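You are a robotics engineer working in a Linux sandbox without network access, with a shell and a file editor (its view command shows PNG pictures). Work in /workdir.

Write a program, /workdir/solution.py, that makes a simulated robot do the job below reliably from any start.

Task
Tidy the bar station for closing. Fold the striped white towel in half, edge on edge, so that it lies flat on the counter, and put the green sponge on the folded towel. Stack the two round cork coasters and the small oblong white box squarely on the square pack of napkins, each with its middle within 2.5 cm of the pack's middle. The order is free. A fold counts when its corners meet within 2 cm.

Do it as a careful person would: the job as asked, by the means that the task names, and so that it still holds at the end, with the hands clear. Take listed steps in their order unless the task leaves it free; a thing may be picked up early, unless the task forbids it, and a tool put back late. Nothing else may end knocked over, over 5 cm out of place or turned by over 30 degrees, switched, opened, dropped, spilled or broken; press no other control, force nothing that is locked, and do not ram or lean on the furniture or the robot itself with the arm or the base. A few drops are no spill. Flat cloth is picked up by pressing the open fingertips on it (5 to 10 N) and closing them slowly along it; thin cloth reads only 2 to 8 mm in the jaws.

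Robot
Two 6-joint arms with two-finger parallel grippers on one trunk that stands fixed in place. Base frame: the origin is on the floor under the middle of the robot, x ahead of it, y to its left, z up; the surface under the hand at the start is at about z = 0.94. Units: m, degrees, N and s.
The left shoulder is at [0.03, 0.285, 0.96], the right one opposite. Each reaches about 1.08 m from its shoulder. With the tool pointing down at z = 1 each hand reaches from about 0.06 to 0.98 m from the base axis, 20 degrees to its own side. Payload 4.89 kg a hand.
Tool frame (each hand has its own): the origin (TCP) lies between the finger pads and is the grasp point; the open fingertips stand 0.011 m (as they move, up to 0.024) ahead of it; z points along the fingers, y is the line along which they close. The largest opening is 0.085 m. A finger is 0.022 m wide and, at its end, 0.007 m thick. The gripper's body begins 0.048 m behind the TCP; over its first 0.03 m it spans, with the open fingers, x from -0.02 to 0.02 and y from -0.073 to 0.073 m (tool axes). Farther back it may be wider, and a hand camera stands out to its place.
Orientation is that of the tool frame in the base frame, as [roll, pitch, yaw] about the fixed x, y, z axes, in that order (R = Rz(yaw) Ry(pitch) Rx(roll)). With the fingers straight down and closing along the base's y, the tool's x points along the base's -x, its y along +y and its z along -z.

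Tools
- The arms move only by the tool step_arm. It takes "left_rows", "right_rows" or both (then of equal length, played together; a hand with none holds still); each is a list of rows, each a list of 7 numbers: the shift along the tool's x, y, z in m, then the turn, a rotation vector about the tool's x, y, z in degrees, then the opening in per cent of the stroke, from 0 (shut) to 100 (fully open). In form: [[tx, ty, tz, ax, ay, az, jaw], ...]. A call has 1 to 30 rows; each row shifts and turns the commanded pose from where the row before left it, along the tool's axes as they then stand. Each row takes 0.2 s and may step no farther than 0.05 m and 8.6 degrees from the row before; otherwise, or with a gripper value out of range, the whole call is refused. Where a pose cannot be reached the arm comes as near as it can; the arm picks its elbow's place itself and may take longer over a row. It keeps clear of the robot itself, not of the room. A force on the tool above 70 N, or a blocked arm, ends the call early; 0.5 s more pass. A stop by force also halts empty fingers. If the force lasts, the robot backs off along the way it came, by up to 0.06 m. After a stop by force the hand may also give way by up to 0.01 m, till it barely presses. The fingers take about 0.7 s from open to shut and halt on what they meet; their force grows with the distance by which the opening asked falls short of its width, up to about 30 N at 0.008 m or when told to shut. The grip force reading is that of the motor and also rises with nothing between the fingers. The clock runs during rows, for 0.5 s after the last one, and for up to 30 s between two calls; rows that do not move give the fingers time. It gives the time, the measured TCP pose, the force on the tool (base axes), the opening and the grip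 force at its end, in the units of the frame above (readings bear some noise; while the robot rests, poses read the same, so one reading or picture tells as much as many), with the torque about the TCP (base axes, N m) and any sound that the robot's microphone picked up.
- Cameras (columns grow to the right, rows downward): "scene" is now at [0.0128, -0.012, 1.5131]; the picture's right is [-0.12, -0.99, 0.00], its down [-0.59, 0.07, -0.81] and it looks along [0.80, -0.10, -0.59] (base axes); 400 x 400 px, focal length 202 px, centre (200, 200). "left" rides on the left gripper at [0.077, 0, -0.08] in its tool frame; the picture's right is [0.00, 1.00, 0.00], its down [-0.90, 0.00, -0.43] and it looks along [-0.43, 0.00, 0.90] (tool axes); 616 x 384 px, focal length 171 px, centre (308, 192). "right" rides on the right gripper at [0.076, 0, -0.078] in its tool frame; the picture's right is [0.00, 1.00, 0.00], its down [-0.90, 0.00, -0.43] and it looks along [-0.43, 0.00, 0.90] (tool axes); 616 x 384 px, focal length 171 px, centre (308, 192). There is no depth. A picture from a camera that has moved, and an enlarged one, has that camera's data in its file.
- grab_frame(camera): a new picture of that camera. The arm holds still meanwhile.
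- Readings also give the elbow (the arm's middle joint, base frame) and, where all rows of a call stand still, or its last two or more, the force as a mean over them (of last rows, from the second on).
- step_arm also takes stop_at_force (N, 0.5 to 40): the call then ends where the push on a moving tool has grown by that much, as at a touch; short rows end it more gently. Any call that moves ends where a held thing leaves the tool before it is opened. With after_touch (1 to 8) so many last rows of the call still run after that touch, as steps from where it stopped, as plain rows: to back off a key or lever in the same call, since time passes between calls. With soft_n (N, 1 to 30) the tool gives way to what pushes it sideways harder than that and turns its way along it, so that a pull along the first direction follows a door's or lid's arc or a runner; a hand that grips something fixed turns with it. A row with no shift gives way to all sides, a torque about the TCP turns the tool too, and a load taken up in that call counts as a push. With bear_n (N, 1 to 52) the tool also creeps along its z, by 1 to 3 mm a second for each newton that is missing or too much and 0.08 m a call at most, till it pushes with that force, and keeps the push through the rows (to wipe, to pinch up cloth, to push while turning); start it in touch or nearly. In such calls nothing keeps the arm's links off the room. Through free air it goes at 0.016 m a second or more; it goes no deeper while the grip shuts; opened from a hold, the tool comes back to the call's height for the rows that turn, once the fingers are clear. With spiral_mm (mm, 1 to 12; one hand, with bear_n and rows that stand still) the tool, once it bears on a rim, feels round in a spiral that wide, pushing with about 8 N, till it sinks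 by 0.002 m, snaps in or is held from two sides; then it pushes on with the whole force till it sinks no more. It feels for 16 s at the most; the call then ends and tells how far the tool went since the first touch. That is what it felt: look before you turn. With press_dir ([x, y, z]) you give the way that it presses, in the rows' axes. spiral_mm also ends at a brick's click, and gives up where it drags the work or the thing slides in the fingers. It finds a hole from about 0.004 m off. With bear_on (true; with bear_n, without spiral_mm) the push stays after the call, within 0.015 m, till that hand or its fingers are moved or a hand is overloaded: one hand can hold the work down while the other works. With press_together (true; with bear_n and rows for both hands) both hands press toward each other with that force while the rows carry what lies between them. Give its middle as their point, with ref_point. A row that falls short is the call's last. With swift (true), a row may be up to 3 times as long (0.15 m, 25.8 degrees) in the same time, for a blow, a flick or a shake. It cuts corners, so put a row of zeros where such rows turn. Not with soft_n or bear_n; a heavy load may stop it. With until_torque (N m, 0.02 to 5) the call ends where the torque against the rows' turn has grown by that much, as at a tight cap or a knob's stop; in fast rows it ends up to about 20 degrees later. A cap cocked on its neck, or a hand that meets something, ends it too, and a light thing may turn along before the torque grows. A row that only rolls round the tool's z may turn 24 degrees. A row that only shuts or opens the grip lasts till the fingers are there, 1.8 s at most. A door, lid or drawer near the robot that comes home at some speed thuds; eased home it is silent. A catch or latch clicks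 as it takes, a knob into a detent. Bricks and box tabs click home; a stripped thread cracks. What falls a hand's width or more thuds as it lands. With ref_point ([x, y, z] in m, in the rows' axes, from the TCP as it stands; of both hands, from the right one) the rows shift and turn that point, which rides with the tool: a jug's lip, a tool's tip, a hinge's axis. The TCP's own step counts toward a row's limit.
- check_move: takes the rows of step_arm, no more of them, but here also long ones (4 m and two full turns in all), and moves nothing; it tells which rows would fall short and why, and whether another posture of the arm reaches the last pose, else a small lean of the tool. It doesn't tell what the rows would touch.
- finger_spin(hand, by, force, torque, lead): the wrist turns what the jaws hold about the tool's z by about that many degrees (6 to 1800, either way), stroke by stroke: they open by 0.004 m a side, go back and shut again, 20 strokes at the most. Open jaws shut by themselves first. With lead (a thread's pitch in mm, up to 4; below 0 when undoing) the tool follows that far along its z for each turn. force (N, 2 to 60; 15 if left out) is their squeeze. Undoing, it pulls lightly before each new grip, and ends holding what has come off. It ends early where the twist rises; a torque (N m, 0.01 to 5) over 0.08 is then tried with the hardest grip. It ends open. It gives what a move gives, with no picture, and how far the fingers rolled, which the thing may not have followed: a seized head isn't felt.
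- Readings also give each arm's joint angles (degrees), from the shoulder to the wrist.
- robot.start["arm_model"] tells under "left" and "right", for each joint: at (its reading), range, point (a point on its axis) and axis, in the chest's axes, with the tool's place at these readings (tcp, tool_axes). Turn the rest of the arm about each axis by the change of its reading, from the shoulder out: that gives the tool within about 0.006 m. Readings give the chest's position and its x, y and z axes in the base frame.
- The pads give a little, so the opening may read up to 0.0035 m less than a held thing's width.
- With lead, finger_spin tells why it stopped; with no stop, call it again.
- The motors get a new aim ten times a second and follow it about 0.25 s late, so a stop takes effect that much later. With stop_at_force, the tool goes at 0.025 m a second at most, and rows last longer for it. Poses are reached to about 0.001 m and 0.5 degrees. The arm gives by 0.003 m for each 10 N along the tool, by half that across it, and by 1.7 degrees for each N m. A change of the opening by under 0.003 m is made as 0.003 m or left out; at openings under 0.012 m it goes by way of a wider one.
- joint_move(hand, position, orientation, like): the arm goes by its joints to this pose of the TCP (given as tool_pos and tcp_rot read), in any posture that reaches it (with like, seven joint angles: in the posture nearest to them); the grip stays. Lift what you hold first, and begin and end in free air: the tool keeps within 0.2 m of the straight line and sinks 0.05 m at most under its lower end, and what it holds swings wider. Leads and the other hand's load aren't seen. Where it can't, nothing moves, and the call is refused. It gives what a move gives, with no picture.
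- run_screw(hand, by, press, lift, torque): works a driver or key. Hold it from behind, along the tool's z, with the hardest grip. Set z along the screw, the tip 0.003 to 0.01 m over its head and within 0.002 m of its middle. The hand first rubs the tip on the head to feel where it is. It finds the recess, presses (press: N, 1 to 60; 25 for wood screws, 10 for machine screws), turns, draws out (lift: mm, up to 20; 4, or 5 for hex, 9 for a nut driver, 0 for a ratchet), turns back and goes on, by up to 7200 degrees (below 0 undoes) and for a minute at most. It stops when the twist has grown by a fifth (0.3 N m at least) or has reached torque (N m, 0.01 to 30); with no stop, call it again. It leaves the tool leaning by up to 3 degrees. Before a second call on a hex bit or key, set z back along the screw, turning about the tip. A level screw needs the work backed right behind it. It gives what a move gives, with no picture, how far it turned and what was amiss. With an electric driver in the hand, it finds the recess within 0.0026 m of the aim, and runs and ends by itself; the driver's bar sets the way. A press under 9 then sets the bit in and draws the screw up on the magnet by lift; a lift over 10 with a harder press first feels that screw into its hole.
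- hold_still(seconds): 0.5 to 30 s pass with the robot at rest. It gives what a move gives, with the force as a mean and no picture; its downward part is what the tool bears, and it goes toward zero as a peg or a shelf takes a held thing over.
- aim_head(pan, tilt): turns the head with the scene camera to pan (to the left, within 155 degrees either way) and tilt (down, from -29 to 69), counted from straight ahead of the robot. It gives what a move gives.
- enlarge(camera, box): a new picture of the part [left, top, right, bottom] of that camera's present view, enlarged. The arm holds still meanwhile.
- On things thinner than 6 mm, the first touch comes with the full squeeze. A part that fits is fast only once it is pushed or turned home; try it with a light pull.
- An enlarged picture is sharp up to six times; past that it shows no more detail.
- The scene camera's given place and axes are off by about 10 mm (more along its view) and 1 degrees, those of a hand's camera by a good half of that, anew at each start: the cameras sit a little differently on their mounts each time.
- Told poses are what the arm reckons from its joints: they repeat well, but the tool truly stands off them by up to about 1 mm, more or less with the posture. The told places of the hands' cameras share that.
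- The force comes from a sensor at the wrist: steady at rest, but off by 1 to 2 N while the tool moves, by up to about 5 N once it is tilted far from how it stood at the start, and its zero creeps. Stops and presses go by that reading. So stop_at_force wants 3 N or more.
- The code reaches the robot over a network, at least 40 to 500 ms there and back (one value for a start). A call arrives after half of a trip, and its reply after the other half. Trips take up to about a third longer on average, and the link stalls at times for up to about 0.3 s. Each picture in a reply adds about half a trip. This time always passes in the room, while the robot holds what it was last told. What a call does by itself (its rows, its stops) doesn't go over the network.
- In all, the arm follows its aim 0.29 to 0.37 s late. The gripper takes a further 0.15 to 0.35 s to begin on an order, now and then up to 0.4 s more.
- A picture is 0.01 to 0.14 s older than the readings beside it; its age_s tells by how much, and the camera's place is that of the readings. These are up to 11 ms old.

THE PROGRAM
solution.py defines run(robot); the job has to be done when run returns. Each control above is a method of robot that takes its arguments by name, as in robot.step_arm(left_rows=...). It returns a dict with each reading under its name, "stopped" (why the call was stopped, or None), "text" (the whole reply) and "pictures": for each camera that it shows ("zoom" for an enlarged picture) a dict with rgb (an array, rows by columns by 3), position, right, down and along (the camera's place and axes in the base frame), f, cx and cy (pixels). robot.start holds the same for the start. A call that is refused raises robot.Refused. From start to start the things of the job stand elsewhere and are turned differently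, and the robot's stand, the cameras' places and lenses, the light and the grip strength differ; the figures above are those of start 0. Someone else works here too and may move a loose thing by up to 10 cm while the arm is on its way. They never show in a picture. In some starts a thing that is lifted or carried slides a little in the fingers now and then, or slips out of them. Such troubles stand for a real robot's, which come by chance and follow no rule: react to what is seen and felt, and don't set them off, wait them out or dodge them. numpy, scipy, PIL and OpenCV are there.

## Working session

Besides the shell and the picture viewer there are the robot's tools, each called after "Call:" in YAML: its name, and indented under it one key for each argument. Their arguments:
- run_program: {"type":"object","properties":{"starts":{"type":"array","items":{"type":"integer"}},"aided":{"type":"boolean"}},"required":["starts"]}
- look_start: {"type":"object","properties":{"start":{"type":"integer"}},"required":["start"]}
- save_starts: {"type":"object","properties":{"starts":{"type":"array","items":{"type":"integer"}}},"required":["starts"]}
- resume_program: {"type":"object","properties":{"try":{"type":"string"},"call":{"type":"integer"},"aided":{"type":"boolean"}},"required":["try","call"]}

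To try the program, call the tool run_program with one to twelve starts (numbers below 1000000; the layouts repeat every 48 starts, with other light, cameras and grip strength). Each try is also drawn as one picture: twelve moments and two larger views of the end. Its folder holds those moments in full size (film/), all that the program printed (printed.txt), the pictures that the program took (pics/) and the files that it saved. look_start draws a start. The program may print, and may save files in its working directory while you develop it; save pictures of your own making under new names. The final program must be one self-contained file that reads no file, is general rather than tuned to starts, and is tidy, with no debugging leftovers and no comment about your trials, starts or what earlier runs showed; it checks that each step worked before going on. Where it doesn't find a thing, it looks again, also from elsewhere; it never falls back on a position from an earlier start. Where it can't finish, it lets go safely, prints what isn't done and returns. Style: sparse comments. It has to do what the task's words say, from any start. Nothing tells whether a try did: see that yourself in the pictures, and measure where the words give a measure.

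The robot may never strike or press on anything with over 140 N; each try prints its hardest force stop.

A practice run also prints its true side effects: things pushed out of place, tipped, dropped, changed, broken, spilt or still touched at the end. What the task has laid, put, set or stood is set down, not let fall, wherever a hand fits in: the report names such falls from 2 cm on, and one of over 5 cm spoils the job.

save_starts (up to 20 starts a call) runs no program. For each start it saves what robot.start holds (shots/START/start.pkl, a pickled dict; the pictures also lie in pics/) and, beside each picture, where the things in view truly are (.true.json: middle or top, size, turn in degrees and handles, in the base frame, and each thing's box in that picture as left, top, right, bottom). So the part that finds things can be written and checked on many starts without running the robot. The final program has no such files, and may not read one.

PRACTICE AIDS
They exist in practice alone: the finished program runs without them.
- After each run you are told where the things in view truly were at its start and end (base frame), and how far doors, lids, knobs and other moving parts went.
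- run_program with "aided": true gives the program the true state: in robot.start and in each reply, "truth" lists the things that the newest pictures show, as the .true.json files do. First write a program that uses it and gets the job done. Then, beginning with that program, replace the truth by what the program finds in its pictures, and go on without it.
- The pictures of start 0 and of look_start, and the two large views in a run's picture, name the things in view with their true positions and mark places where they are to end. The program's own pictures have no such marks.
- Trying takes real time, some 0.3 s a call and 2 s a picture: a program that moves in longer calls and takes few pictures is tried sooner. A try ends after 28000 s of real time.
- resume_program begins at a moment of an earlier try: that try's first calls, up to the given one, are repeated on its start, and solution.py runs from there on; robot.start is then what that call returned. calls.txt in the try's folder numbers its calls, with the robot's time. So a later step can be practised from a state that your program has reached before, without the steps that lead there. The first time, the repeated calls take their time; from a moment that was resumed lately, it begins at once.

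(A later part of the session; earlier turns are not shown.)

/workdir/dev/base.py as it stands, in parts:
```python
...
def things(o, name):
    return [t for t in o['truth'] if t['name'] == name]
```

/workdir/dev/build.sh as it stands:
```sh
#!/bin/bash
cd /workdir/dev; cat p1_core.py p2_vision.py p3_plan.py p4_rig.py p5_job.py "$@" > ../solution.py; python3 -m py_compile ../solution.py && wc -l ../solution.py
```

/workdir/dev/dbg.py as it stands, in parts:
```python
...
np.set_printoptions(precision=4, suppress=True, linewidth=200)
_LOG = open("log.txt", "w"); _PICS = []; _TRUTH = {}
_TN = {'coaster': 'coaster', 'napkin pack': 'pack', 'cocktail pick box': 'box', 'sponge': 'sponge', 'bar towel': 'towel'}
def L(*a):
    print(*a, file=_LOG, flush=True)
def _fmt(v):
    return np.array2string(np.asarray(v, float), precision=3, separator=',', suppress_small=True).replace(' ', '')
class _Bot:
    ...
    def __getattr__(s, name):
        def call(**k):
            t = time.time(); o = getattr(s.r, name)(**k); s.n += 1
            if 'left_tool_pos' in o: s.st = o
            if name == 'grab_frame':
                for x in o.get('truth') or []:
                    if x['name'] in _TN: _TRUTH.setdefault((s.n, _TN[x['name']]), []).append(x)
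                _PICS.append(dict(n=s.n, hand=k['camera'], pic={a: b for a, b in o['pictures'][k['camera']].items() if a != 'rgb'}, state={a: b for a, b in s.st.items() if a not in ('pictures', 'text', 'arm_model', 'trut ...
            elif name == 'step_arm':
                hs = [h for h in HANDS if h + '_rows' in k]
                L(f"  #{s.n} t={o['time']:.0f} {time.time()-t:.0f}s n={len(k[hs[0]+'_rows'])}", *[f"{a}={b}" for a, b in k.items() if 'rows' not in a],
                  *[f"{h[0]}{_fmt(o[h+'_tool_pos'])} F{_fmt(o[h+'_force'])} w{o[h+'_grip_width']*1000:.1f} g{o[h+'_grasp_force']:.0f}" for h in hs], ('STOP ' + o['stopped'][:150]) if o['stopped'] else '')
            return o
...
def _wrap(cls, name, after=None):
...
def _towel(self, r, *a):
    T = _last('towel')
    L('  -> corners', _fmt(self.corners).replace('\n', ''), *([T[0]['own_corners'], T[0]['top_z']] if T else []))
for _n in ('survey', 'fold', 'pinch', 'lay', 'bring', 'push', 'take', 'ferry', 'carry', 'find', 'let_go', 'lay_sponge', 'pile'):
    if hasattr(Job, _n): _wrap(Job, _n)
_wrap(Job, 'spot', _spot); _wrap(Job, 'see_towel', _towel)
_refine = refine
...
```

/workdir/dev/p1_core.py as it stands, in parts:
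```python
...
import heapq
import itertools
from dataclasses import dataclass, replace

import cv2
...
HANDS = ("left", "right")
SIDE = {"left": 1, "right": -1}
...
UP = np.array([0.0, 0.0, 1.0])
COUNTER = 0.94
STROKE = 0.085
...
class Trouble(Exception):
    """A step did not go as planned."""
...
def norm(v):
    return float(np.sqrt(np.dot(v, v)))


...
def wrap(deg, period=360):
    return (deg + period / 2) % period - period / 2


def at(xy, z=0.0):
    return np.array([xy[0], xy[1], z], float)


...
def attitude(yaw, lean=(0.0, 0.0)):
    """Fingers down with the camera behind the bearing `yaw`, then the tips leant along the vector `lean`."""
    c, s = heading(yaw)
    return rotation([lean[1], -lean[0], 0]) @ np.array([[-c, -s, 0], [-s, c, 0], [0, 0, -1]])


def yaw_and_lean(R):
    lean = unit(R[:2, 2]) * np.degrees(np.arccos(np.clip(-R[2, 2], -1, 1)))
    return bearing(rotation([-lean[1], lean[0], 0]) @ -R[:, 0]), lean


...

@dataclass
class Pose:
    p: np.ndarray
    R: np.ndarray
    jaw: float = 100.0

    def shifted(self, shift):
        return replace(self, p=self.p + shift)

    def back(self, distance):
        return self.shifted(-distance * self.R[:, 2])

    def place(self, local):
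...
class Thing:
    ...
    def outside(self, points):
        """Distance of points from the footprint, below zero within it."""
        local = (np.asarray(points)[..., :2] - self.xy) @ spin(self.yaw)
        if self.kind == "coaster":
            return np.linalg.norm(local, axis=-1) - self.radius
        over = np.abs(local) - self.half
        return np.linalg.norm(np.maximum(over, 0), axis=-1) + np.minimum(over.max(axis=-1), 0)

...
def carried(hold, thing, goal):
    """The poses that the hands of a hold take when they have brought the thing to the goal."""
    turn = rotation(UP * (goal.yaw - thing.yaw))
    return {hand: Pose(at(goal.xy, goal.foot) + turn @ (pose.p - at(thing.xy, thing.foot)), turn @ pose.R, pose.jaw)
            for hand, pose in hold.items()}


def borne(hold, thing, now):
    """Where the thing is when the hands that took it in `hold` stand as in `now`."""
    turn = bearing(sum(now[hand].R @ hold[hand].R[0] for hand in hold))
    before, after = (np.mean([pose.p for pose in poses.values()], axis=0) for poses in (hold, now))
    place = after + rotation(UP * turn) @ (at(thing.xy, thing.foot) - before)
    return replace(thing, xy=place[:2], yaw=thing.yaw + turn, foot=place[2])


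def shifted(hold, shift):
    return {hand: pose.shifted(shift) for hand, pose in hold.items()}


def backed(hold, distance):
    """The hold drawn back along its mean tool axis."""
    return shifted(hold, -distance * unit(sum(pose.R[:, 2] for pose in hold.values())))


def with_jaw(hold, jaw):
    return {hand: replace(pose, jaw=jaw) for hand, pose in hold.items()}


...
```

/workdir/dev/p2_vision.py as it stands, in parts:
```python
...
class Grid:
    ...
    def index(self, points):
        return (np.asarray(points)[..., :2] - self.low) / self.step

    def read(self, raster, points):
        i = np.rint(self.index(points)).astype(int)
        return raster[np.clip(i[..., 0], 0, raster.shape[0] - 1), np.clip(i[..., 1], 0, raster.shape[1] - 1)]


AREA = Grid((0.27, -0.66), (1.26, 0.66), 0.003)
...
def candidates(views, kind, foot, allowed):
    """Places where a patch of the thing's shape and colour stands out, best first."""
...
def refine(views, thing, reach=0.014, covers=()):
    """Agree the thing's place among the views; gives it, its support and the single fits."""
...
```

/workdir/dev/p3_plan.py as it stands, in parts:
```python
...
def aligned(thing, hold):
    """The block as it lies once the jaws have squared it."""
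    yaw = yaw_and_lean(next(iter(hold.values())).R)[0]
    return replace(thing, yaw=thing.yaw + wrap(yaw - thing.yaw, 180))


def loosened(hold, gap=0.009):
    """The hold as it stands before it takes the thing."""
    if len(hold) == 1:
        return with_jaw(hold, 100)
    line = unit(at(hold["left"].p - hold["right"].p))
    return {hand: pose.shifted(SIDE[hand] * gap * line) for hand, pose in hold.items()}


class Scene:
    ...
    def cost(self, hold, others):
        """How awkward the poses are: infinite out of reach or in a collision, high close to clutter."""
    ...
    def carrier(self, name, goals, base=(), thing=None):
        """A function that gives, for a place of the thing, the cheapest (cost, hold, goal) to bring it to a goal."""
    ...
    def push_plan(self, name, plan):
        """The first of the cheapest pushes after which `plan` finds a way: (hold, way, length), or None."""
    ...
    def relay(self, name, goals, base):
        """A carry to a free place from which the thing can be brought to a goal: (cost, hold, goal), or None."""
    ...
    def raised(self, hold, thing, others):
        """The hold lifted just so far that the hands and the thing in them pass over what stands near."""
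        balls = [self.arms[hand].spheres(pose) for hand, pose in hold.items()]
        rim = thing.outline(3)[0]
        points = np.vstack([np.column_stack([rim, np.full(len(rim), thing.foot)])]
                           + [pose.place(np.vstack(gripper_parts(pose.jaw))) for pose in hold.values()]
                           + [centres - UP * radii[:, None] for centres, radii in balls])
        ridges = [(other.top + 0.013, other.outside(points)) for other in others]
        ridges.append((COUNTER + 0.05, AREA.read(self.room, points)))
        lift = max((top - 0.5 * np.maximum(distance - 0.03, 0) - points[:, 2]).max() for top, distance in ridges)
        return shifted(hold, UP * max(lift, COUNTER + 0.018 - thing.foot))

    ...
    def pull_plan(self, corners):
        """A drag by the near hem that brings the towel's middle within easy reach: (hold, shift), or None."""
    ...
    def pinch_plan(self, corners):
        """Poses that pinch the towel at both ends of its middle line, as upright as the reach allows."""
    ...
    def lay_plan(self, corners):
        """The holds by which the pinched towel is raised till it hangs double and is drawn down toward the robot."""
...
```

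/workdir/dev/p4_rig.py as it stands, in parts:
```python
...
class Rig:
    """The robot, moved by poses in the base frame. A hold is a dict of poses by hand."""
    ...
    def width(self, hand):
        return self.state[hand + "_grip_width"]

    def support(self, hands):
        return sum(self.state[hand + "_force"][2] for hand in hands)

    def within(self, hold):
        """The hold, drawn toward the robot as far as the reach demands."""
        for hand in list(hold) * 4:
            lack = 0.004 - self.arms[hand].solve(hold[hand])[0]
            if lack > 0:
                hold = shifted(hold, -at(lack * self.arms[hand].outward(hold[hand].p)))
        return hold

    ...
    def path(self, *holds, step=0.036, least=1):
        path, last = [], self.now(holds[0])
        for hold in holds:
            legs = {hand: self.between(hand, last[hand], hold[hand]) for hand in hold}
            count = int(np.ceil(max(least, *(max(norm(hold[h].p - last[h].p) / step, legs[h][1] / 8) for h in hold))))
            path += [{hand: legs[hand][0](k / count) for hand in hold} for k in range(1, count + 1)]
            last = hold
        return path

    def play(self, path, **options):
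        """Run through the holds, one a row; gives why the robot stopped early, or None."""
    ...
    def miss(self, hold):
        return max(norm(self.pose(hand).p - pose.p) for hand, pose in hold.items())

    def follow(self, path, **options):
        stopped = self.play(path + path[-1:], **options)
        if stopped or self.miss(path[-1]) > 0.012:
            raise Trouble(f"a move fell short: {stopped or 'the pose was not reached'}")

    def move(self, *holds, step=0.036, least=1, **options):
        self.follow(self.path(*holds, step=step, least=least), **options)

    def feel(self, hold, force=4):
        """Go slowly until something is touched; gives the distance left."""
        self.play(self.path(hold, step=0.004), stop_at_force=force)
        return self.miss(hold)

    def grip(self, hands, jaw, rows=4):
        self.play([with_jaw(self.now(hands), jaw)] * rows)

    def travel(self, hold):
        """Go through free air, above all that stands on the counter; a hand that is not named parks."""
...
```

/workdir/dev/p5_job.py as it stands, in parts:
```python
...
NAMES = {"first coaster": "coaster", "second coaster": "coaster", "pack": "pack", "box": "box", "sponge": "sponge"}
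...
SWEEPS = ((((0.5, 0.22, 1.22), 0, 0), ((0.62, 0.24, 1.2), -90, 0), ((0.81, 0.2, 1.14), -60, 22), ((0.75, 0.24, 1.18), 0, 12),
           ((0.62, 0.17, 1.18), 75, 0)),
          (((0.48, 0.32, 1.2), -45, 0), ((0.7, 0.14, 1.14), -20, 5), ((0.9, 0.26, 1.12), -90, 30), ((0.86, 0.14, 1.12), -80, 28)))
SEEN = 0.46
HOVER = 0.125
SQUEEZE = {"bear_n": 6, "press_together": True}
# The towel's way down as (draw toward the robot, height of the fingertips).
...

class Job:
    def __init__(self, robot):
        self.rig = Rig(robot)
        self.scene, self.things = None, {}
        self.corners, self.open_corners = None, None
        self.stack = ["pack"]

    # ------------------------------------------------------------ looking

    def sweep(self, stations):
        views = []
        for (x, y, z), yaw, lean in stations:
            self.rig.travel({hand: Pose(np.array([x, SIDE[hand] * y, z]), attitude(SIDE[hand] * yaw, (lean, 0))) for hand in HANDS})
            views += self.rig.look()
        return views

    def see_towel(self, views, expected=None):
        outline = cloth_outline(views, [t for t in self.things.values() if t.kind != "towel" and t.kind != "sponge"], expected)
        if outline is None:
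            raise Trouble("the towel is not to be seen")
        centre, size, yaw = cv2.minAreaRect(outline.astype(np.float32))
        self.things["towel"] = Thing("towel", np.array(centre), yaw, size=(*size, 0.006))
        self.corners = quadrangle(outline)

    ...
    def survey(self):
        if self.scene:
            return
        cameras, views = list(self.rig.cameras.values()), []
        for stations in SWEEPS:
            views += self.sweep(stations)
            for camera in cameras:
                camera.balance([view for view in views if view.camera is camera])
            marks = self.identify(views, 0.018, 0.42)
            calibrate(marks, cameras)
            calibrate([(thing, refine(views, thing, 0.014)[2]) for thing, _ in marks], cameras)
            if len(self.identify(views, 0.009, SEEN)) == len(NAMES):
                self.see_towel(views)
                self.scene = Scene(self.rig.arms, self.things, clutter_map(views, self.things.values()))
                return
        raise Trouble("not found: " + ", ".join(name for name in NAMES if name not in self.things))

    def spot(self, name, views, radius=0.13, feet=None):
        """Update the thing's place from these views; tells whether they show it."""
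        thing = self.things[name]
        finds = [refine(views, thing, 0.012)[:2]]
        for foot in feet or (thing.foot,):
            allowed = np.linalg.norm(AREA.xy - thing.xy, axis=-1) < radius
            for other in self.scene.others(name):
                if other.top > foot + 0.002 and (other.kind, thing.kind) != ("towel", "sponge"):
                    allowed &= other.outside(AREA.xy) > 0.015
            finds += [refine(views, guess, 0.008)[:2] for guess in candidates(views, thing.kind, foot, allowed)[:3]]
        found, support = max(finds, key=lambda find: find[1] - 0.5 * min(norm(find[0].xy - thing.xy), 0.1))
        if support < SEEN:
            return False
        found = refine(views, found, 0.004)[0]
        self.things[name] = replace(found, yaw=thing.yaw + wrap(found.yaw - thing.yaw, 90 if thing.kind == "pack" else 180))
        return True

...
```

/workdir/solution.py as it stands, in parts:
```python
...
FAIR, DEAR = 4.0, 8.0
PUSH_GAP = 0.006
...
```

View /workdir/m1.png

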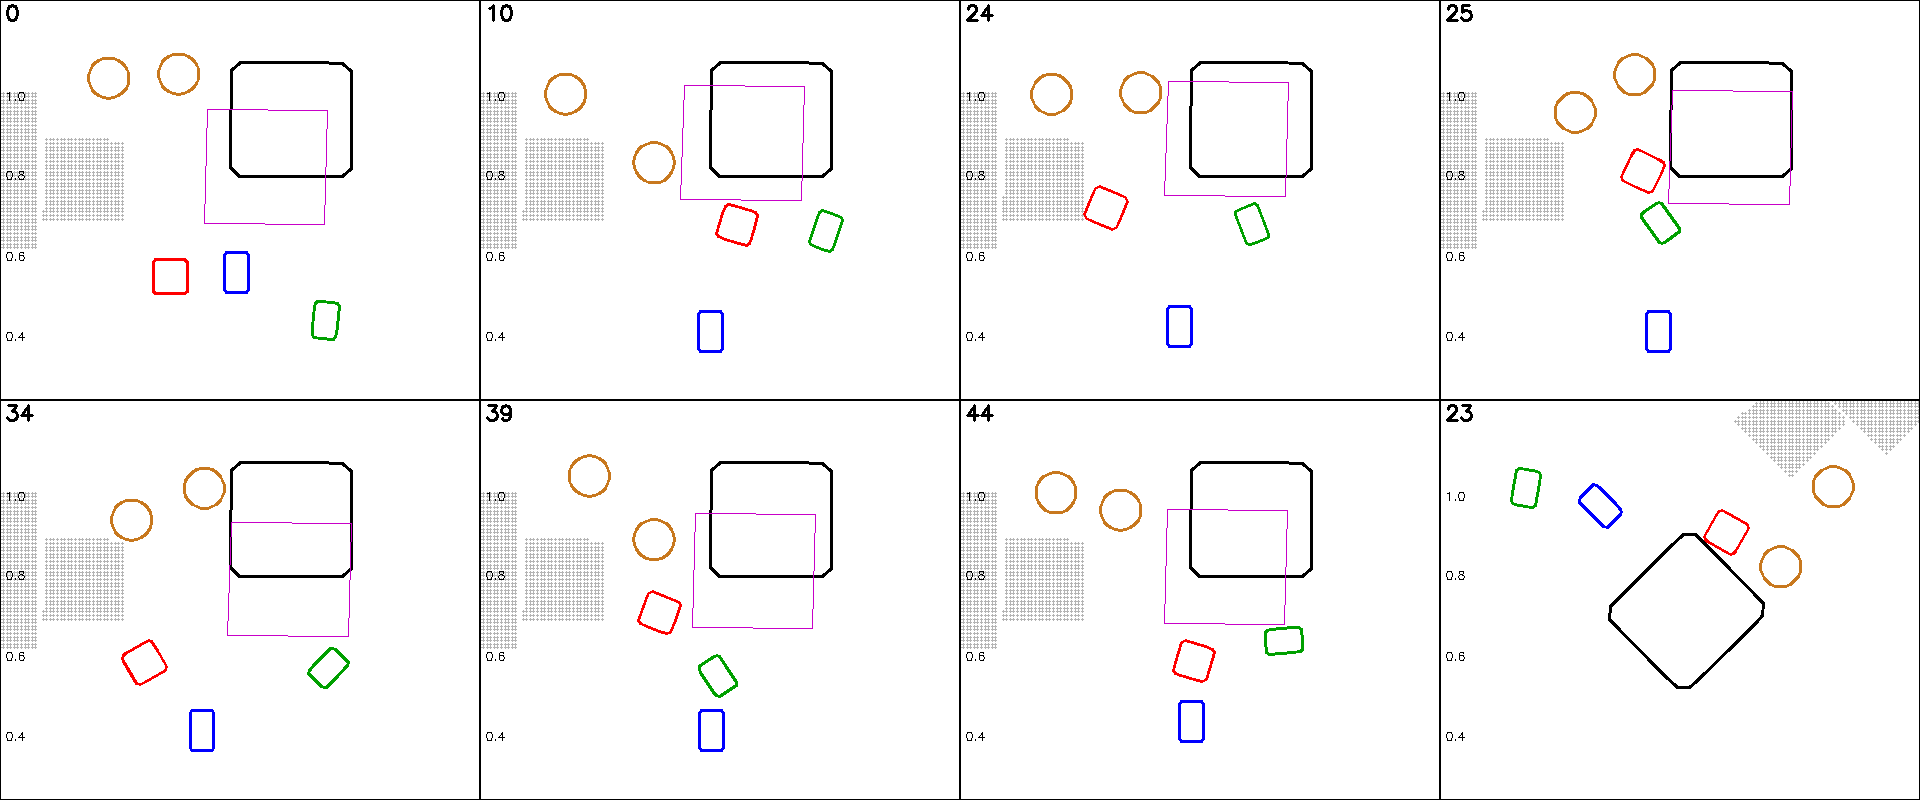

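```bash
cd /workdir/dev; python3 - <<'EOF'
s=open('p4_rig.py').read()
s=s.replace('''    def support(self, hands):
        return sum(self.state[hand + "_force"][2] for hand in hands)
''','''    def clamp_force(self):
        """The mean push on the two tools toward their cameras' side."""
        return np.mean([self.pose(hand).R[:, 0] @ self.state[hand + "_force"] for hand in HANDS])
''')
s=s.replace('''        path, last = [], self.now(holds[0])
''','''        path, last = [], self.now(holds[0])
''')
s=s.replace('''    def grip(self, hands, jaw, rows=4):''','''    def touch_down(self, hold, depth):
        """Lower one hand after the other till it touches; gives the greatest height left above the hold."""
        for hand, pose in hold.items():
            self.feel({hand: pose.shifted(-depth * UP)})
        return max(self.pose(hand).p[2] - pose.p[2] for hand, pose in hold.items())

    def grip(self, hands, jaw, rows=4):''')
open('p4_rig.py','w').write(s)

s=open('p5_job.py').read()
head=s[:s.index('SQUEEZE =')]
look=s[s.index('    # ------------------------------------------------------------ looking'):s.index('    def spot(self')]
look=look.replace('''        if self.scene:
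            return
''','')
new=head+'''CLAMP = 10


class Job:
    def __init__(self, robot):
        self.rig = Rig(robot)
        self.scene, self.things, self.corners = None, {}, None
        self.stack = ["pack"]
        self.load = None

'''+look+'''    def spot(self, name, views, radius=0.13, anywhere=False):
        """Update the thing's place from these views; tells whether they show it."""
        thing = self.things[name]
        finds = [refine(views, thing, 0.012)[:2]]
        near = np.linalg.norm(AREA.xy - thing.xy, axis=-1) < radius
        levels = [(thing.foot, near)]
        if anywhere and name not in self.stack:
            bases = [self.things[base] for base in ("towel", self.stack[-1])]
            levels = [(COUNTER, near)] + [(base.top, near & (base.outside(AREA.xy) < 0)) for base in bases]
        for foot, allowed in levels:
            for other in self.scene.others(name, *self.stack * (name in self.stack)):
                if other.top > foot + 0.002:
                    allowed = allowed & (other.outside(AREA.xy) > 0.015 * (other.kind != "towel"))
            if allowed.any():
                finds += [refine(views, guess, 0.008)[:2] for guess in candidates(views, thing.kind, foot, allowed)[:3]]
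        found, support = max(finds, key=lambda find: find[1] - 0.5 * min(norm(find[0].xy - thing.xy), 0.1))
        if support < SEEN:
            return False
        found = refine(views, found, 0.004)[0]
        for below in self.stack[:-1] * (name in self.stack):
            self.things[below] = replace(self.things[below], xy=self.things[below].xy + found.xy - thing.xy)
        self.things[name] = replace(found, yaw=thing.yaw + wrap(found.yaw - thing.yaw, 90 if thing.kind == "pack" else 180))
        return True

    def overlook(self, xy):
        """Views of a place from both hands, well above it."""
        hold = {}
        for hand in HANDS:
            place = at(np.clip(xy, (0.42, -0.3), (1.0, 0.3)) + (0, SIDE[hand] * 0.13), 1.17)
            lean = np.interp(norm(place[:2] - self.rig.arms[hand].base[:2]), (0.7, 0.95), (0, 35))
            hold[hand] = Pose(place, attitude(-90 * SIDE[hand], (lean, 0)))
        self.rig.travel(self.rig.within(hold))
        return self.rig.look()

    def find(self, name, hands=()):
        """Look for the thing from where the hands are, then from above, then all over the counter."""
        if hands and self.spot(name, self.rig.look(hands)):
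            return
        views = self.overlook(self.things[name].xy)
        if self.spot(name, views, 0.2, True):
            return
        for stations in SWEEPS:
            views += self.sweep(stations)
            if self.spot(name, views, 2, True):
                return
        raise Trouble(f"the {name} is not to be found")

    # ------------------------------------------------------------ the towel

    def find_towel(self):
        for _ in range(2):
            before = self.things["towel"].xy
            self.see_towel(self.overlook(before))
            if norm(self.things["towel"].xy - before) < 0.05:
                return

    def folded(self):
        return min(self.things["towel"].size[:2]) < 0.62 * max(self.things["towel"].size[:2])

    def hover_over_towel(self, hold):
        """Go above the hold; tells whether the towel still lies as it was seen."""
        before = self.corners
        self.rig.travel(with_jaw(backed(hold, HOVER), 100))
        self.see_towel(self.rig.look(), self.things["towel"])
        if np.linalg.norm(before[:, None] - self.corners, axis=-1).min(axis=1).max() < 0.012:
            return True
        self.find_towel()
        return False

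    def fold(self):
        for _ in range(8):
            if self.folded():
                return
            pull = self.scene.pull_plan(self.corners)
            if not self.hover_over_towel(pull[0] if pull else self.scene.pinch_plan(self.corners)):
                continue
            if pull:
                self.drag(*pull)
            else:
                way = self.scene.lay_plan(self.corners)
                self.pinch(self.scene.pinch_plan(self.corners))
                self.lay(way)
            self.find_towel()
        raise Trouble("the towel would not fold")

    def press_on_cloth(self, hold):
        self.rig.move(backed(hold, 0.05), shifted(hold, 0.02 * UP), step=0.02)
        if self.rig.touch_down(hold, 0.004) > 0.012:
            raise Trouble("something lies on the towel")
        self.rig.play([self.rig.now(hold)] * 3, bear_n=7)

    def drag(self, hold, shift):
        rig = self.rig
        self.press_on_cloth(hold)
        rig.play(rig.path(shifted(rig.now(hold), at(shift)), step=0.012), bear_n=6)
        self.things["towel"] = replace(self.things["towel"], xy=self.things["towel"].xy + shift)
        rig.move(rig.within(backed(rig.now(hold), 0.06)), step=0.02)

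    def pinch(self, hold):
        rig = self.rig
        self.press_on_cloth(hold)
        rig.play(rig.path(with_jaw(rig.now(), 0), least=7) + [with_jaw(rig.now(), 0)], bear_n=7)
        rig.move(rig.within(backed(rig.now(), 0.025)), step=0.008)
        if min(map(rig.width, HANDS)) < 0.0008:
            raise Trouble("the towel is not in the fingers")

    def lay(self, way):
        rig = self.rig
        rig.follow([rig.within(hold) for hold in rig.path(way[0], step=0.015)])
        rig.move(*way[1:], step=0.015)
        rig.grip(HANDS, 30)
        rig.move(backed(rig.now(), 0.06), step=0.015)

    # ------------------------------------------------------------ carrying and pushing

    def bring(self, name, goals, base):
        """Take the thing to one of the goals, by pushes or by a halt on the way where the reach demands it."""
        for _ in range(14):
            thing = self.things[name]
            plan = self.scene.carrier(name, goals(), base)
            carry = direct = plan(thing.xy, FAIR)
            if not carry and thing.kind != "coaster":
                carry = self.scene.relay(name, goals(), base)
            push = None if carry else self.scene.push_plan(name, plan)
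            if not carry and not push and not (carry := (direct := plan(thing.xy))):
                raise Trouble(f"there is no way to take the {name}")
            hold = shifted(push[0], -PUSH_GAP * at(push[1])) if push else carry[1]
            self.rig.travel(with_jaw(backed(hold if push else loosened(hold), HOVER), 100))
            self.find(name, list(hold))
            seen = self.things[name]
            hold, moved = carried(hold, thing, seen), norm(seen.xy - thing.xy)
            if moved > 0.015 or abs(seen.yaw - thing.yaw) > 10 or self.rig.miss(backed(hold, HOVER)) > 0.06:
                continue
            if moved > 0.003 and not np.isfinite(self.scene.cost(hold if push else loosened(hold), ())):
                continue
            if push:
                self.push(name, hold, *push[1:])
            else:
                self.carry(name, hold, carry[2], base if direct else ())
                if direct:
                    return
        raise Trouble(f"the {name} would not come to its place")

    def descend(self, hold, clear=0.0):
        self.rig.move(backed(hold, 0.05), least=4)
        if self.rig.feel(shifted(hold, clear * UP)) > 0.003:
            raise Trouble("the fingers met something on their way down")

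    def withdraw(self, hands):
        now = self.rig.now(hands)
        self.rig.move(backed(now, 0.03), backed(now, 0.06), with_jaw(self.rig.within(backed(now, HOVER)), 100), step=0.018)

    def push(self, name, hold, way, length):
        self.descend(hold)
        end = shifted(hold, at((length + PUSH_GAP) * way))
        self.rig.play(self.rig.path(end, step=0.005), stop_at_force=12)
        self.things[name] = replace(self.things[name], xy=self.things[name].xy + (length - self.rig.miss(end)) * way)
        self.rig.move(self.rig.within(shifted(self.rig.now(hold), at(-0.003 * way))), least=2)
        self.withdraw(list(hold))
        self.find(name, list(hold))

    def take(self, name, hold):
        rig, thing = self.rig, self.things[name]
        if thing.kind == "coaster":
            self.descend(loosened(hold), 0.003)
            rest = rig.clamp_force()
            if rig.touch_down(loosened(hold), 0.002) > 0.003:
                raise Trouble("the fingers met something on their way down")
            rig.move(loosened(rig.now(), -0.008), least=3)
            self.clamp()
        else:
            self.descend(loosened(hold))
            hand, = hold
            rig.grip(hold, hold[hand].jaw - 10, 6)
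            thing, rest = aligned(thing, hold), 0
        self.load = Load(name, thing, rig.now(hold), rest)

    def clamp(self):
        self.rig.play([self.rig.now()] * 5, bear_n=CLAMP, press_together=True)

    def held(self):
        """The load where it is now."""
        return borne(self.load.hold, self.load.thing, self.rig.now(self.load.hold))

    def holding(self):
        rig, load = self.rig, self.load
        if len(load.hold) == 2:
            return rig.clamp_force() - load.rest > 0.25 * CLAMP
        hand, = load.hold
        return rig.width(hand) > STROKE * rig.jaw[hand] / 100 + 0.002

    def check_hold(self):
        if not self.holding():
            raise Trouble(f"the {self.load.name} is not in the fingers")
        if len(self.load.hold) == 2 and self.rig.clamp_force() - self.load.rest < 0.7 * CLAMP:
            self.clamp()

    def ferry(self, goal, short=0.0):
        """Move the load, low over what stands between, to above the goal, or to so far short of it."""
        rig, thing, hold = self.rig, self.held(), self.rig.now(self.load.hold)
        share = max(0, 1 - short / max(norm(goal.xy - thing.xy), 1e-6))
        shift, turn = share * (goal.xy - thing.xy), share * (goal.yaw - thing.yaw)
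        count = int(max(norm(shift) / 0.018, abs(turn) / (2 if len(hold) == 2 else 7))) + 1
        stages = [replace(thing, xy=thing.xy + t * shift, yaw=thing.yaw + t * turn) for t in np.linspace(0, 1, count + 1)]
        others = self.scene.others(self.load.name)
        holds = [rig.within(self.scene.raised(carried(hold, thing, stage), stage, others)) for stage in stages]
        rig.follow(rig.path(shifted(hold, 0.004 * UP), *holds, step=0.02))
        self.check_hold()

    def set_down(self, goal):
        rig, hands = self.rig, list(self.load.hold)
        self.ferry(goal)
        for _ in range(3):
            rig.feel(shifted(rig.now(hands), UP * (goal.foot - 0.008 - self.held().foot)), 3 + len(hands) / 2)
            if self.held().foot < goal.foot + 0.005:
                break
        if not self.rig.state["stopped"] and goal.foot > COUNTER + 0.02:
            raise Trouble(f"nothing bears the {self.load.name}")
        self.release(goal.foot)

    def release(self, foot):
        rig, hands = self.rig, list(self.load.hold)
        self.things[self.load.name], self.load = replace(self.held(), foot=foot), None
        if len(hands) == 2:
            rig.move(loosened(rig.now(), 0.004), loosened(rig.now(), 0.011), least=2)
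        else:
            rig.grip(hands, 100)
        self.withdraw(hands)

    def carry(self, name, hold, goal, base):
        self.take(name, hold)
        if base == self.stack:
            self.ferry(goal, 0.16)
            before = self.things["pack"]
            self.spot(base[-1], self.rig.look(list(hold), self.held()))
            if norm(self.things["pack"].xy - before.xy) > 0.012:
                raise Trouble("the pack has been moved")
        self.set_down(goal)
        self.find(name, list(hold))

    # ------------------------------------------------------------ the sponge and the stack

    def lay_sponge(self):
        def goals():
            towel = self.things["towel"]
            yaw = towel.yaw + 90 * (towel.size[1] > towel.size[0])
            return [(abs(wrap(turn, 180)) / 100, Thing("sponge", towel.xy, yaw + turn, towel.top)) for turn in range(-180, 180, 15)]

        if not self.folded():
            raise Trouble("the towel is not folded")
        for _ in range(3):
            if self.things["towel"].outside(self.things["sponge"].xy) < -0.045:
                return
            self.bring("sponge", goals, ["towel"])
        raise Trouble("the sponge would not stay on the towel")

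    def pile(self):
        for _ in range(8):
            left = [name for name in NAMES if name != "sponge" and name not in self.stack]
            if not left:
                return
            name = min(left, key=lambda n: (self.things[n].foot < COUNTER + 0.03, n == "box", norm(self.things[n].xy - self.things["pack"].xy)))

            def goals():
                pack, foot = self.things["pack"], self.things[self.stack[-1]].top
                if name == "box":
                    return [((skew / 12) ** 2, Thing("box", pack.xy, pack.yaw + side + skew, foot))
                            for skew in (0, 8, -8, 16, -16) for side in (0, 90, 180, 270)]
                return [(0, Thing("coaster", pack.xy, self.things[name].yaw + turn, foot)) for turn in sorted(range(-50, 51, 10), key=abs)]

            if self.stack == ["pack"] and self.things[name].foot < COUNTER + 0.03:
                self.find("pack")
            self.bring(name, goals, self.stack)
            if self.things[name].foot > COUNTER + 0.03 and norm(self.things[name].xy - self.things["pack"].xy) < 0.015:
                self.stack.append(name)
        raise Trouble("the stack is not complete")

    # ------------------------------------------------------------ recovery

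    def let_go(self):
        """Put down what is held, where it was taken, and bring the hands up."""
        rig = self.rig
        if self.load and self.holding():
            with suppress(Trouble):
                self.set_down(self.load.thing)
        if self.load:
            with suppress(Trouble):
                self.release(COUNTER)
        low = [hand for hand in HANDS if rig.pose(hand).lowest < COUNTER + 0.09]
        if low:
            with suppress(Trouble):
                rig.grip(low, 30)
                self.withdraw(low)

    def persist(self, step, tries=5):
        for _ in range(tries):
            try:
                step()
                return True
            except Trouble as trouble:
                print("Trouble:", trouble)
                self.let_go()
        return False


def run(robot):
    job = Job(robot)
    if not job.persist(job.survey, 2):
        print("Not done: nothing was tidied.")
        return
    for step, words in ((job.fold, "the towel is not folded"), (job.lay_sponge, "the sponge is not on the folded towel"),
                        (job.pile, "the stack on the napkins is not complete")):
        if not job.persist(step):
            print(f"Not done: {words}.")
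    job.persist(lambda: job.rig.travel({}), 2)
'''
new=new.replace('''

class Job:''','''

@dataclass
class Load:
    """A thing in the hands, as it and they stood when it was taken, and the clamp force read before that."""
    name: str
    thing: Thing
    hold: dict
    rest: float


class Job:''')
open('p5_job.py','w').write(new)
s=open('p1_core.py').read()
s=s.replace("import itertools\n","import itertools\nfrom contextlib import suppress\n")
open('p1_core.py','w').write(s)
EOF
grep -n "" ../runs/012_start1/log.txt | sed -n 1,200p | cut -c1-200 | grep -A8 "take sponge\|take box"
```

```text
41:take sponge
42:  #33 t=80 4s n=5 l[0.94,0.302,1.017] F[-0.7,0.5,0.7] w85.2 g0 
43:  #34 t=83 5s n=13 stop_at_force=4 l[0.951,0.298,0.969] F[-0.9,0.3,0.4] w85.2 g0 
44:  #35 t=86 12s n=6 l[0.951,0.298,0.971] F[-1.,0.4,3.4] w47.6 g6 
45:ferry sponge
46:  #36 t=91 23s n=21 l[0.573,0.227,0.991] F[0.2,0.1,0.2] w47.2 g6 
47:  #37 t=92 7s n=2 l[0.573,0.226,0.986] F[0.,-0.1,-0.2] w47.2 g5 
48:  #38 t=94 12s n=5 stop_at_force=3 l[0.574,0.226,0.975] F[0.,0.2,1.5] w47.6 g6 STOP stopped in row 5 (left hand): the force on the tool changed by as much as was asked; the commanded pose now lies 
49:  #39 t=96 10s n=4 l[0.574,0.226,0.975] F[0.6,0.1,0.] w85.2 g0 
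--
130:take box
131:  #73 t=165 4s n=5 r[0.811,0.128,1.012] F[1.3,0.,-0.9] w84.8 g0 
132:  #74 t=168 6s n=13 stop_at_force=4 r[0.83,0.128,0.968] F[1.5,0.9,-0.9] w84.8 g0 
133:  #75 t=171 5s n=6 r[0.83,0.128,0.968] F[2.,0.7,1.6] w59.2 g19 
134:ferry box
135:  #76 t=175 8s n=15 r[0.866,-0.146,1.032] F[2.2,0.1,0.] w58.8 g19 
136:  #77 t=176 2s n=2 r[0.865,-0.146,1.031] F[1.3,0.3,0.2] w58.8 g20 
137:  #78 t=178 4s n=5 stop_at_force=3 r[0.865,-0.147,1.02] F[1.8,-0.7,2.2] w59.2 g19 STOP stopped in row 5 (right hand): the force on the tool changed by as much as was asked; the commanded pose now 
138:  #79 t=180 4s n=4 r[0.865,-0.147,1.02] F[2.3,-0.9,0.9] w85.2 g0 
```

```bash
cd /workdir/dev; python3 - <<'EOF'
s=open('p5_job.py').read()
s=s.replace('''        low = [hand for hand in HANDS if rig.pose(hand).lowest < COUNTER + 0.09]
        if low:
            with suppress(Trouble):
                rig.grip(low, 30)
                self.withdraw(low)
''','''        for hand in HANDS:
            if rig.jaw[hand] == 0 and rig.width(hand) > CLOTH:
                with suppress(Trouble):
                    rig.feel({hand: rig.pose(hand).shifted(UP * (COUNTER + 0.015 - rig.pose(hand).lowest))})
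                    rig.grip([hand], 30)
        if low := [hand for hand in HANDS if rig.pose(hand).lowest < COUNTER + 0.09]:
            with suppress(Trouble):
                self.withdraw(low)
''')
s=s.replace("< 0.0008:","< CLOTH:").replace("CLAMP = 10\n","CLAMP = 10\nCLOTH = 0.0008\n")
open('p5_job.py','w').write(s)
s=open('p3_plan.py').read()
s=s.replace("COUNTER + 0.018 - thing.foot))","COUNTER + 0.024 - thing.foot))")
open('p3_plan.py','w').write(s)
s=open('dbg.py').read()
s=s.replace("""                    if x['name'] in _TN: _TRUTH""","""                    if x['name'] in _TN:
                        c = np.array(x['centre']); seen = _SEEN.setdefault(x['name'], [])
                        if seen and min(norm(c - q) for q in seen[-4:]) > 0.008: L(f"  ** #{s.n} {x['name']} now at {x['centre']} tilt {x.get('tilt')}")
                        if not seen or min(norm(c - q) for q in seen[-4:]) > 0.008: seen.append(c)
                    if x['name'] in _TN: _TRUTH""").replace("_TRUTH = {}","_TRUTH = {}; _SEEN = {}")
s=s.replace("('survey', 'fold', 'pinch', 'lay', 'bring', 'push', 'take', 'ferry', 'carry', 'find', 'let_go', 'lay_sponge', 'pile')","('survey', 'fold', 'drag', 'pinch', 'lay', 'bring', 'push', 'take', 'ferry', 'set_down', 'release', 'find', 'let_go', 'lay_sponge', 'pile', 'smooth', 'review')")
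s=s.replace("_wrap(Job, 'spot', _spot);","""_wrap(Job, 'holding', lambda self, r: L('  ->', r, f"{self.rig.clamp_force() - self.load.rest:.1f}", [np.round(np.hstack(yaw_and_lean(p.R))) for p in self.load.hold.values()][0]))
_wrap(Job, 'spot', _spot);""")
s=s.replace("L('  -> corners', _fmt(self.corners).replace('\\n', ''),","L('  -> corners', _fmt(self.corners).replace('\\n', ''), _fmt(self.things['towel'].size[:2]),")
s=s.replace("o['stopped'][:150]","o['stopped'][:90]")
open('dbg.py','w').write(s)
EOF
cat > x4.py <<'EOF'
Job.fold = lambda self: None
Job.lay_sponge = lambda self: None
EOF
./build.sh dbg.py
```

```text
1379 ../solution.py
```

Call:
run_program:
  starts: [10,24,30,37,16,45,7,39]
  aided: true

```text
start 10: the program ran to its end; ended at 678 s after 274 calls; force stops 0; side effects: none; picture: runs/021_start10/film.png
truly, at the start (base frame, m): bar towel middle [0.956, -0.131, 0.941], its own corners [[0.81, 0.026, 0.941], [0.808, -0.275, 0.941], [1.092, -0.283, 0.941], [1.094, 0.018, 0.943]], 100% lying open; mixing counter top [0.74, 0.7, 0.94], turned -90.0 degrees; coaster middle [0.843, 0.165, 0.943], turned -18.0 degrees; napkin pack middle [0.688, -0.043, 0.96], turned 73.0 degrees; coaster middle [1.015, 0.386, 0.943], turned -85.0 degrees; cocktail pick box middle [0.422, 0.024, 0.955], turned -90.0 degrees; sponge middle [0.672, -0.265, 0.956]; rinser plate middle [0.805, 0.388, 0.963], slid to -0.0 (shut 0.0, open 0.006)
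truly, at the end (base frame, m): bar towel middle [0.822, -0.042, 0.943], its own corners [[0.885, 0.116, 0.941], [0.892, -0.186, 0.941], [0.895, -0.19, 0.943], [0.886, 0.111, 0.944]], 52% lying open; coaster middle [0.694, -0.056, 0.983], turned -38.0 degrees; napkin pack middle [0.695, -0.055, 0.96], turned 74.0 degrees; coaster middle [0.687, -0.048, 0.989], turned -97.0 degrees; cocktail pick box middle [0.688, -0.043, 1.007], turned -106.0 degrees; sponge middle [0.829, -0.042, 0.958]; small shaker tin middle [0.725, 0.625, 1.183], turned -90.0 degrees
truly, parts that move: rinser plate slides from 0 (shut) to 6 (open) mm: -0 at the start, -0 to -0 on the way, -0 at the end
Trouble: the box would not come to its place
Trouble: the box would not come to its place
Trouble: the box would not come to its place
Trouble: the box would not come to its place
Trouble: the box would not come to its place
Not done: the stack on the napkins is not complete.

start 24: the program ran to its end; ended at 299 s after 140 calls; force stops 0; side effects: none; picture: runs/021_start24/film.png
truly, at the start (base frame, m): bar towel middle [0.956, -0.131, 0.941], its own corners [[0.81, 0.027, 0.941], [0.808, -0.275, 0.941], [1.092, -0.283, 0.941], [1.094, 0.018, 0.943]], 100% lying open; mixing counter top [0.74, 0.7, 0.94], turned -90.0 degrees; coaster middle [1.018, 0.148, 0.943], turned -144.0 degrees; napkin pack middle [0.73, 0.235, 0.96], turned -23.0 degrees; coaster middle [1.014, 0.371, 0.943], turned 100.0 degrees; cocktail pick box middle [0.435, 0.051, 0.955], turned -90.0 degrees; sponge middle [0.689, -0.13, 0.956]; rinser plate middle [0.805, 0.388, 0.963], slid to -0.0 (shut 0.0, open 0.006); small shaker tin middle [0.725, 0.625, 1.183], turned -90.0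 degrees; shaker tin middle [0.725, 0.625, 1.05], turned -90.0 degrees
truly, at the end (base frame, m): bar towel middle [0.825, -0.059, 0.943], its own corners [[0.872, 0.105, 0.941], [0.899, -0.196, 0.941], [0.904, -0.209, 0.942], [0.893, 0.093, 0.943]], 53% lying open; mixing counter top [0.74, 0.7, 0.94], turned -90.0 degrees; coaster middle [0.732, 0.23, 0.983], turned -102.0 degrees; napkin pack middle [0.733, 0.232, 0.96], turned -23.0 degrees; coaster middle [0.731, 0.231, 0.989], turned 125.0 degrees; cocktail pick box middle [0.73, 0.233, 1.007], turned -113.0 degrees; sponge middle [0.835, -0.051, 0.958]; small shaker tin middle [0.725, 0.625, 1.183], turned -90.0 degrees
truly, parts that move: rinser plate slides from 0 (shut) to 6 (open) mm: -0 at the start, -0 to -0 on the way, -0 at the end

start 30: the program ran to its end; ended at 145 s after 66 calls; force stops 0; side effects: none; picture: runs/021_start30/film.png
truly, at the start (base frame, m): bar towel middle [0.544, 0.131, 0.941], its own corners [[0.69, -0.027, 0.941], [0.692, 0.275, 0.941], [0.408, 0.283, 0.941], [0.406, -0.018, 0.943]], 100% lying open; mixing counter top [0.76, -0.7, 0.94], turned 90.0 degrees; coaster middle [0.484, -0.128, 0.943], turned -25.0 degrees; napkin pack middle [0.856, -0.264, 0.96], turned -29.0 degrees; coaster middle [0.463, -0.382, 0.943], turned 161.0 degrees; cocktail pick box middle [0.805, 0.046, 0.955], turned 90.0 degrees; sponge middle [0.963, 0.044, 0.956]; rinser plate middle [0.695, -0.388, 0.963], slid to -0.0 (shut 0.0, open 0.006)
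truly, at the end (base frame, m): bar towel middle [0.508, 0.137, 0.942], its own corners [[0.584, -0.016, 0.943], [0.573, 0.285, 0.943], [0.569, 0.289, 0.941], [0.579, -0.012, 0.941]], 51% lying open; coaster middle [0.855, -0.261, 0.983], turned -35.0 degrees; napkin pack middle [0.856, -0.264, 0.96], turned -29.0 degrees; coaster middle [0.463, -0.382, 0.943], turned 161.0 degrees; cocktail pick box middle [0.805, 0.046, 0.955], turned 90.0 degrees; sponge middle [0.522, 0.136, 0.958]; ice block middle [0.64, -0.608, 1.01], turned 85.0 degrees; rinser plate middle [0.695, -0.388, 0.963], slid to -0.0 (shut 0.0, open 0.006); cutting board middle [0.579, -0.684, 0.96], turned 92.0 degrees
truly, parts that move: rinser plate slides from 0 (shut) to 6 (open) mm: -0 at the start, -0 to -0 on the way, -0 at the end
Trouble: the sponge is not in the fingers
Trouble: a move fell short: the pose was not reached
Trouble: a move fell short: the pose was not reached
Trouble: a move fell short: the pose was not reached
Trouble: a move fell short: the pose was not reached
Trouble: a move fell short: the pose was not reached
Not done: the stack on the napkins is not complete.

start 37: the program ran to its end; ended at 198 s after 93 calls; force stops 0; side effects: none; picture: runs/021_start37/film.png
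truly, at the start (base frame, m): bar towel middle [0.594, 0.231, 0.941], its own corners [[0.74, 0.073, 0.941], [0.742, 0.375, 0.941], [0.458, 0.383, 0.941], [0.456, 0.082, 0.943]], 100% lying open; mixing counter top [0.81, -0.6, 0.94], turned 90.0 degrees; coaster middle [0.578, 0.0, 0.943], turned 16.0 degrees; napkin pack middle [0.94, -0.136, 0.96], turned 33.0 degrees; coaster middle [0.532, -0.266, 0.943], turned 12.0 degrees; cocktail pick box middle [0.808, -0.089, 0.955], turned 90.0 degrees; sponge middle [0.799, 0.15, 0.956]; rinser plate middle [0.745, -0.288, 0.963], slid to -0.0 (shut 0.0, open 0.006)
truly, at the end (base frame, m): bar towel middle [0.567, 0.231, 0.942], its own corners [[0.635, 0.078, 0.943], [0.631, 0.38, 0.942], [0.65, 0.372, 0.941], [0.625, 0.072, 0.941]], 53% lying open; coaster middle [0.938, -0.137, 0.983], turned 47.0 degrees; napkin pack middle [0.94, -0.136, 0.96], turned 33.0 degrees; coaster middle [0.94, -0.138, 0.989], turned 0.0 degrees; cocktail pick box middle [0.941, -0.137, 1.007], turned 123.0 degrees; sponge middle [0.571, 0.229, 0.958]; ice block middle [0.69, -0.508, 1.01], turned 85.0 degrees; cutting board middle [0.629, -0.584, 0.96], turned 92.0 degrees
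truly, parts that move: rinser plate slides from 0 (shut) to 6 (open) mm: -0 at the start, -0 to -0 on the way, -0 at the end

start 16: the program ran to its end; ended at 1062 s after 434 calls; force stops 0; side effects: none; picture: runs/021_start16/film.png
truly, at the start (base frame, m): bar towel middle [0.544, 0.132, 0.941], its own corners [[0.69, -0.026, 0.941], [0.692, 0.275, 0.941], [0.408, 0.283, 0.941], [0.406, -0.018, 0.943]], 100% lying open; coaster middle [0.507, -0.155, 0.943], turned -10.0 degrees; napkin pack middle [0.871, -0.219, 0.96], turned 28.0 degrees; coaster middle [0.469, -0.314, 0.943], turned 76.0 degrees; cocktail pick box middle [0.987, 0.124, 0.955], turned 90.0 degrees; sponge middle [0.999, -0.012, 0.956]; rinser plate middle [0.695, -0.388, 0.963], slid to -0.0 (shut 0.0, open 0.006); ice block middle [0.64, -0.608, 1.01], turned 85.0 degrees
truly, at the end (base frame, m): bar towel middle [0.517, 0.131, 0.942], its own corners [[0.584, -0.022, 0.943], [0.582, 0.28, 0.942], [0.601, 0.272, 0.941], [0.574, -0.028, 0.941]], 54% lying open; coaster middle [0.87, -0.221, 0.983], turned -30.0 degrees; napkin pack middle [0.87, -0.221, 0.96], turned 28.0 degrees; coaster middle [0.87, -0.219, 0.989], turned 64.0 degrees; cocktail pick box middle [0.987, 0.124, 0.955], turned 90.0 degrees; sponge middle [0.522, 0.129, 0.958]; ice block middle [0.64, -0.608, 1.01], turned 85.0 degrees; rinser plate middle [0.695, -0.388, 0.963], slid to -0.0 (shut 0.0, open 0.006); cutting board middle [0.579, -0.684, 0.96], turned 92.0 degrees
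truly, parts that move: rinser plate slides from 0 (shut) to 6 (open) mm: -0 at the start, -0 to -0 on the way, -0 at the end
Trouble: the box would not come to its place
Trouble: the box would not come to its place
Trouble: the box would not come to its place
Trouble: the box would not come to its place
Trouble: the box would not come to its place
Not done: the stack on the napkins is not complete.

start 45: the program ran to its end; ended at 300 s after 117 calls; force stops 0; side effects: none; picture: runs/021_start45/film.png
truly, at the start (base frame, m): bar towel middle [0.544, 0.231, 0.941], its own corners [[0.69, 0.073, 0.941], [0.692, 0.375, 0.941], [0.408, 0.383, 0.941], [0.406, 0.082, 0.943]], 100% lying open; coaster middle [0.543, 0.002, 0.943], turned 48.0 degrees; napkin pack middle [0.833, 0.12, 0.96], turned -108.0 degrees; coaster middle [0.462, -0.146, 0.943], turned -71.0 degrees; cocktail pick box middle [0.935, 0.22, 0.955], turned 90.0 degrees; sponge middle [1.015, 0.115, 0.956]; rinser plate middle [0.695, -0.288, 0.963], slid to -0.0 (shut 0.0, open 0.006)
truly, at the end (base frame, m): bar towel middle [0.516, 0.232, 0.942], its own corners [[0.583, 0.08, 0.943], [0.58, 0.381, 0.949], [0.578, 0.371, 0.941], [0.574, 0.072, 0.941]], 53% lying open; coaster middle [0.834, 0.121, 0.983], turned 16.0 degrees; napkin pack middle [0.833, 0.12, 0.96], turned -108.0 degrees; coaster middle [0.834, 0.121, 0.989], turned -72.0 degrees; cocktail pick box middle [0.835, 0.12, 1.007], turned 73.0 degrees; sponge middle [0.522, 0.231, 0.958]; ice block middle [0.64, -0.508, 1.01], turned 85.0 degrees; cutting board middle [0.579, -0.584, 0.96], turned 92.0 degrees; rinser plate middle [0.695, -0.288, 0.963], slid to -0.0 (shut 0.0, open 0.006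); small shaker tin middle [0.775, -0.525, 1.183], turned 90.0 degrees
truly, parts that move: rinser plate slides from 0 (shut) to 6 (open) mm: -0 at the start, -0 to -0 on the way, -0 at the end

start 7: the program ran to its end; ended at 215 s after 99 calls; force stops 0; side effects: none; picture: runs/021_start7/film.png
truly, at the start (base frame, m): bar towel middle [0.544, 0.181, 0.941], its own corners [[0.69, 0.023, 0.941], [0.692, 0.325, 0.941], [0.408, 0.333, 0.941], [0.406, 0.032, 0.943]], 100% lying open; coaster middle [0.451, -0.095, 0.943], turned -73.0 degrees; napkin pack middle [0.605, -0.051, 0.96], turned 14.0 degrees; coaster middle [0.493, -0.275, 0.943], turned 129.0 degrees; cocktail pick box middle [0.921, -0.164, 0.955], turned 90.0 degrees; sponge middle [1.0, 0.097, 0.956]; rinser plate middle [0.695, -0.338, 0.963], slid to -0.0 (shut 0.0, open 0.006); ice block middle [0.64, -0.558, 1.01], turned 85.0 degrees; small shaker tin middle [0.775, -0.575, 1.183], turned 90.0 degrees
truly, at the end (base frame, m): bar towel middle [0.517, 0.18, 0.942], its own corners [[0.583, 0.027, 0.944], [0.582, 0.329, 0.942], [0.601, 0.321, 0.941], [0.574, 0.02, 0.941]], 54% lying open; coaster middle [0.607, -0.051, 0.983], turned -74.0 degrees; napkin pack middle [0.605, -0.051, 0.96], turned 14.0 degrees; coaster middle [0.607, -0.052, 0.989], turned 130.0 degrees; cocktail pick box middle [0.605, -0.05, 1.007], turned 104.0 degrees; sponge middle [0.521, 0.183, 0.958]; ice block middle [0.64, -0.558, 1.01], turned 85.0 degrees; cutting board middle [0.579, -0.634, 0.96], turned 92.0 degrees; rinser plate middle [0.695, -0.338, 0.963], slid to -0.0 (shut 0.0, open 0.006); small shaker tin middle [0.775, -0.575, 1.183], turned 90.0 degrees
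truly, parts that move: rinser plate slides from 0 (shut) to 6 (open) mm: -0 at the start, -0 to -0 on the way, -0 at the end

start 39: the program ran to its end; ended at 270 s after 129 calls; force stops 0; side effects: none; picture: runs/021_start39/film.png
truly, at the start (base frame, m): bar towel middle [0.956, -0.131, 0.941], its own corners [[0.81, 0.026, 0.941], [0.808, -0.275, 0.941], [1.092, -0.283, 0.941], [1.094, 0.018, 0.943]], 100% lying open; mixing counter top [0.74, 0.7, 0.94], turned -90.0 degrees; coaster middle [0.901, 0.165, 0.943], turned 3.0 degrees; napkin pack middle [0.718, 0.151, 0.96], turned -111.0 degrees; coaster middle [1.06, 0.327, 0.943], turned 112.0 degrees; cocktail pick box middle [0.424, 0.021, 0.955], turned -90.0 degrees; sponge middle [0.56, 0.006, 0.956]
truly, at the end (base frame, m): bar towel middle [0.801, -0.07, 0.942], its own corners [[0.875, 0.085, 0.941], [0.866, -0.217, 0.941], [0.863, -0.223, 0.943], [0.875, 0.078, 0.944]], 53% lying open; coaster middle [0.716, 0.151, 0.983], turned 2.0 degrees; napkin pack middle [0.718, 0.151, 0.96], turned -111.0 degrees; coaster middle [0.716, 0.151, 0.989], turned 118.0 degrees; cocktail pick box middle [0.718, 0.152, 1.007], turned -111.0 degrees; sponge middle [0.806, -0.067, 0.958]; small shaker tin middle [0.725, 0.625, 1.183], turned -90.0 degrees
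truly, parts that move: rinser plate slides from 0 (shut) to 6 (open) mm: -0 at the start, -0 to -0 on the way, -0 at the end
Trouble: the sponge is not in the fingers
```

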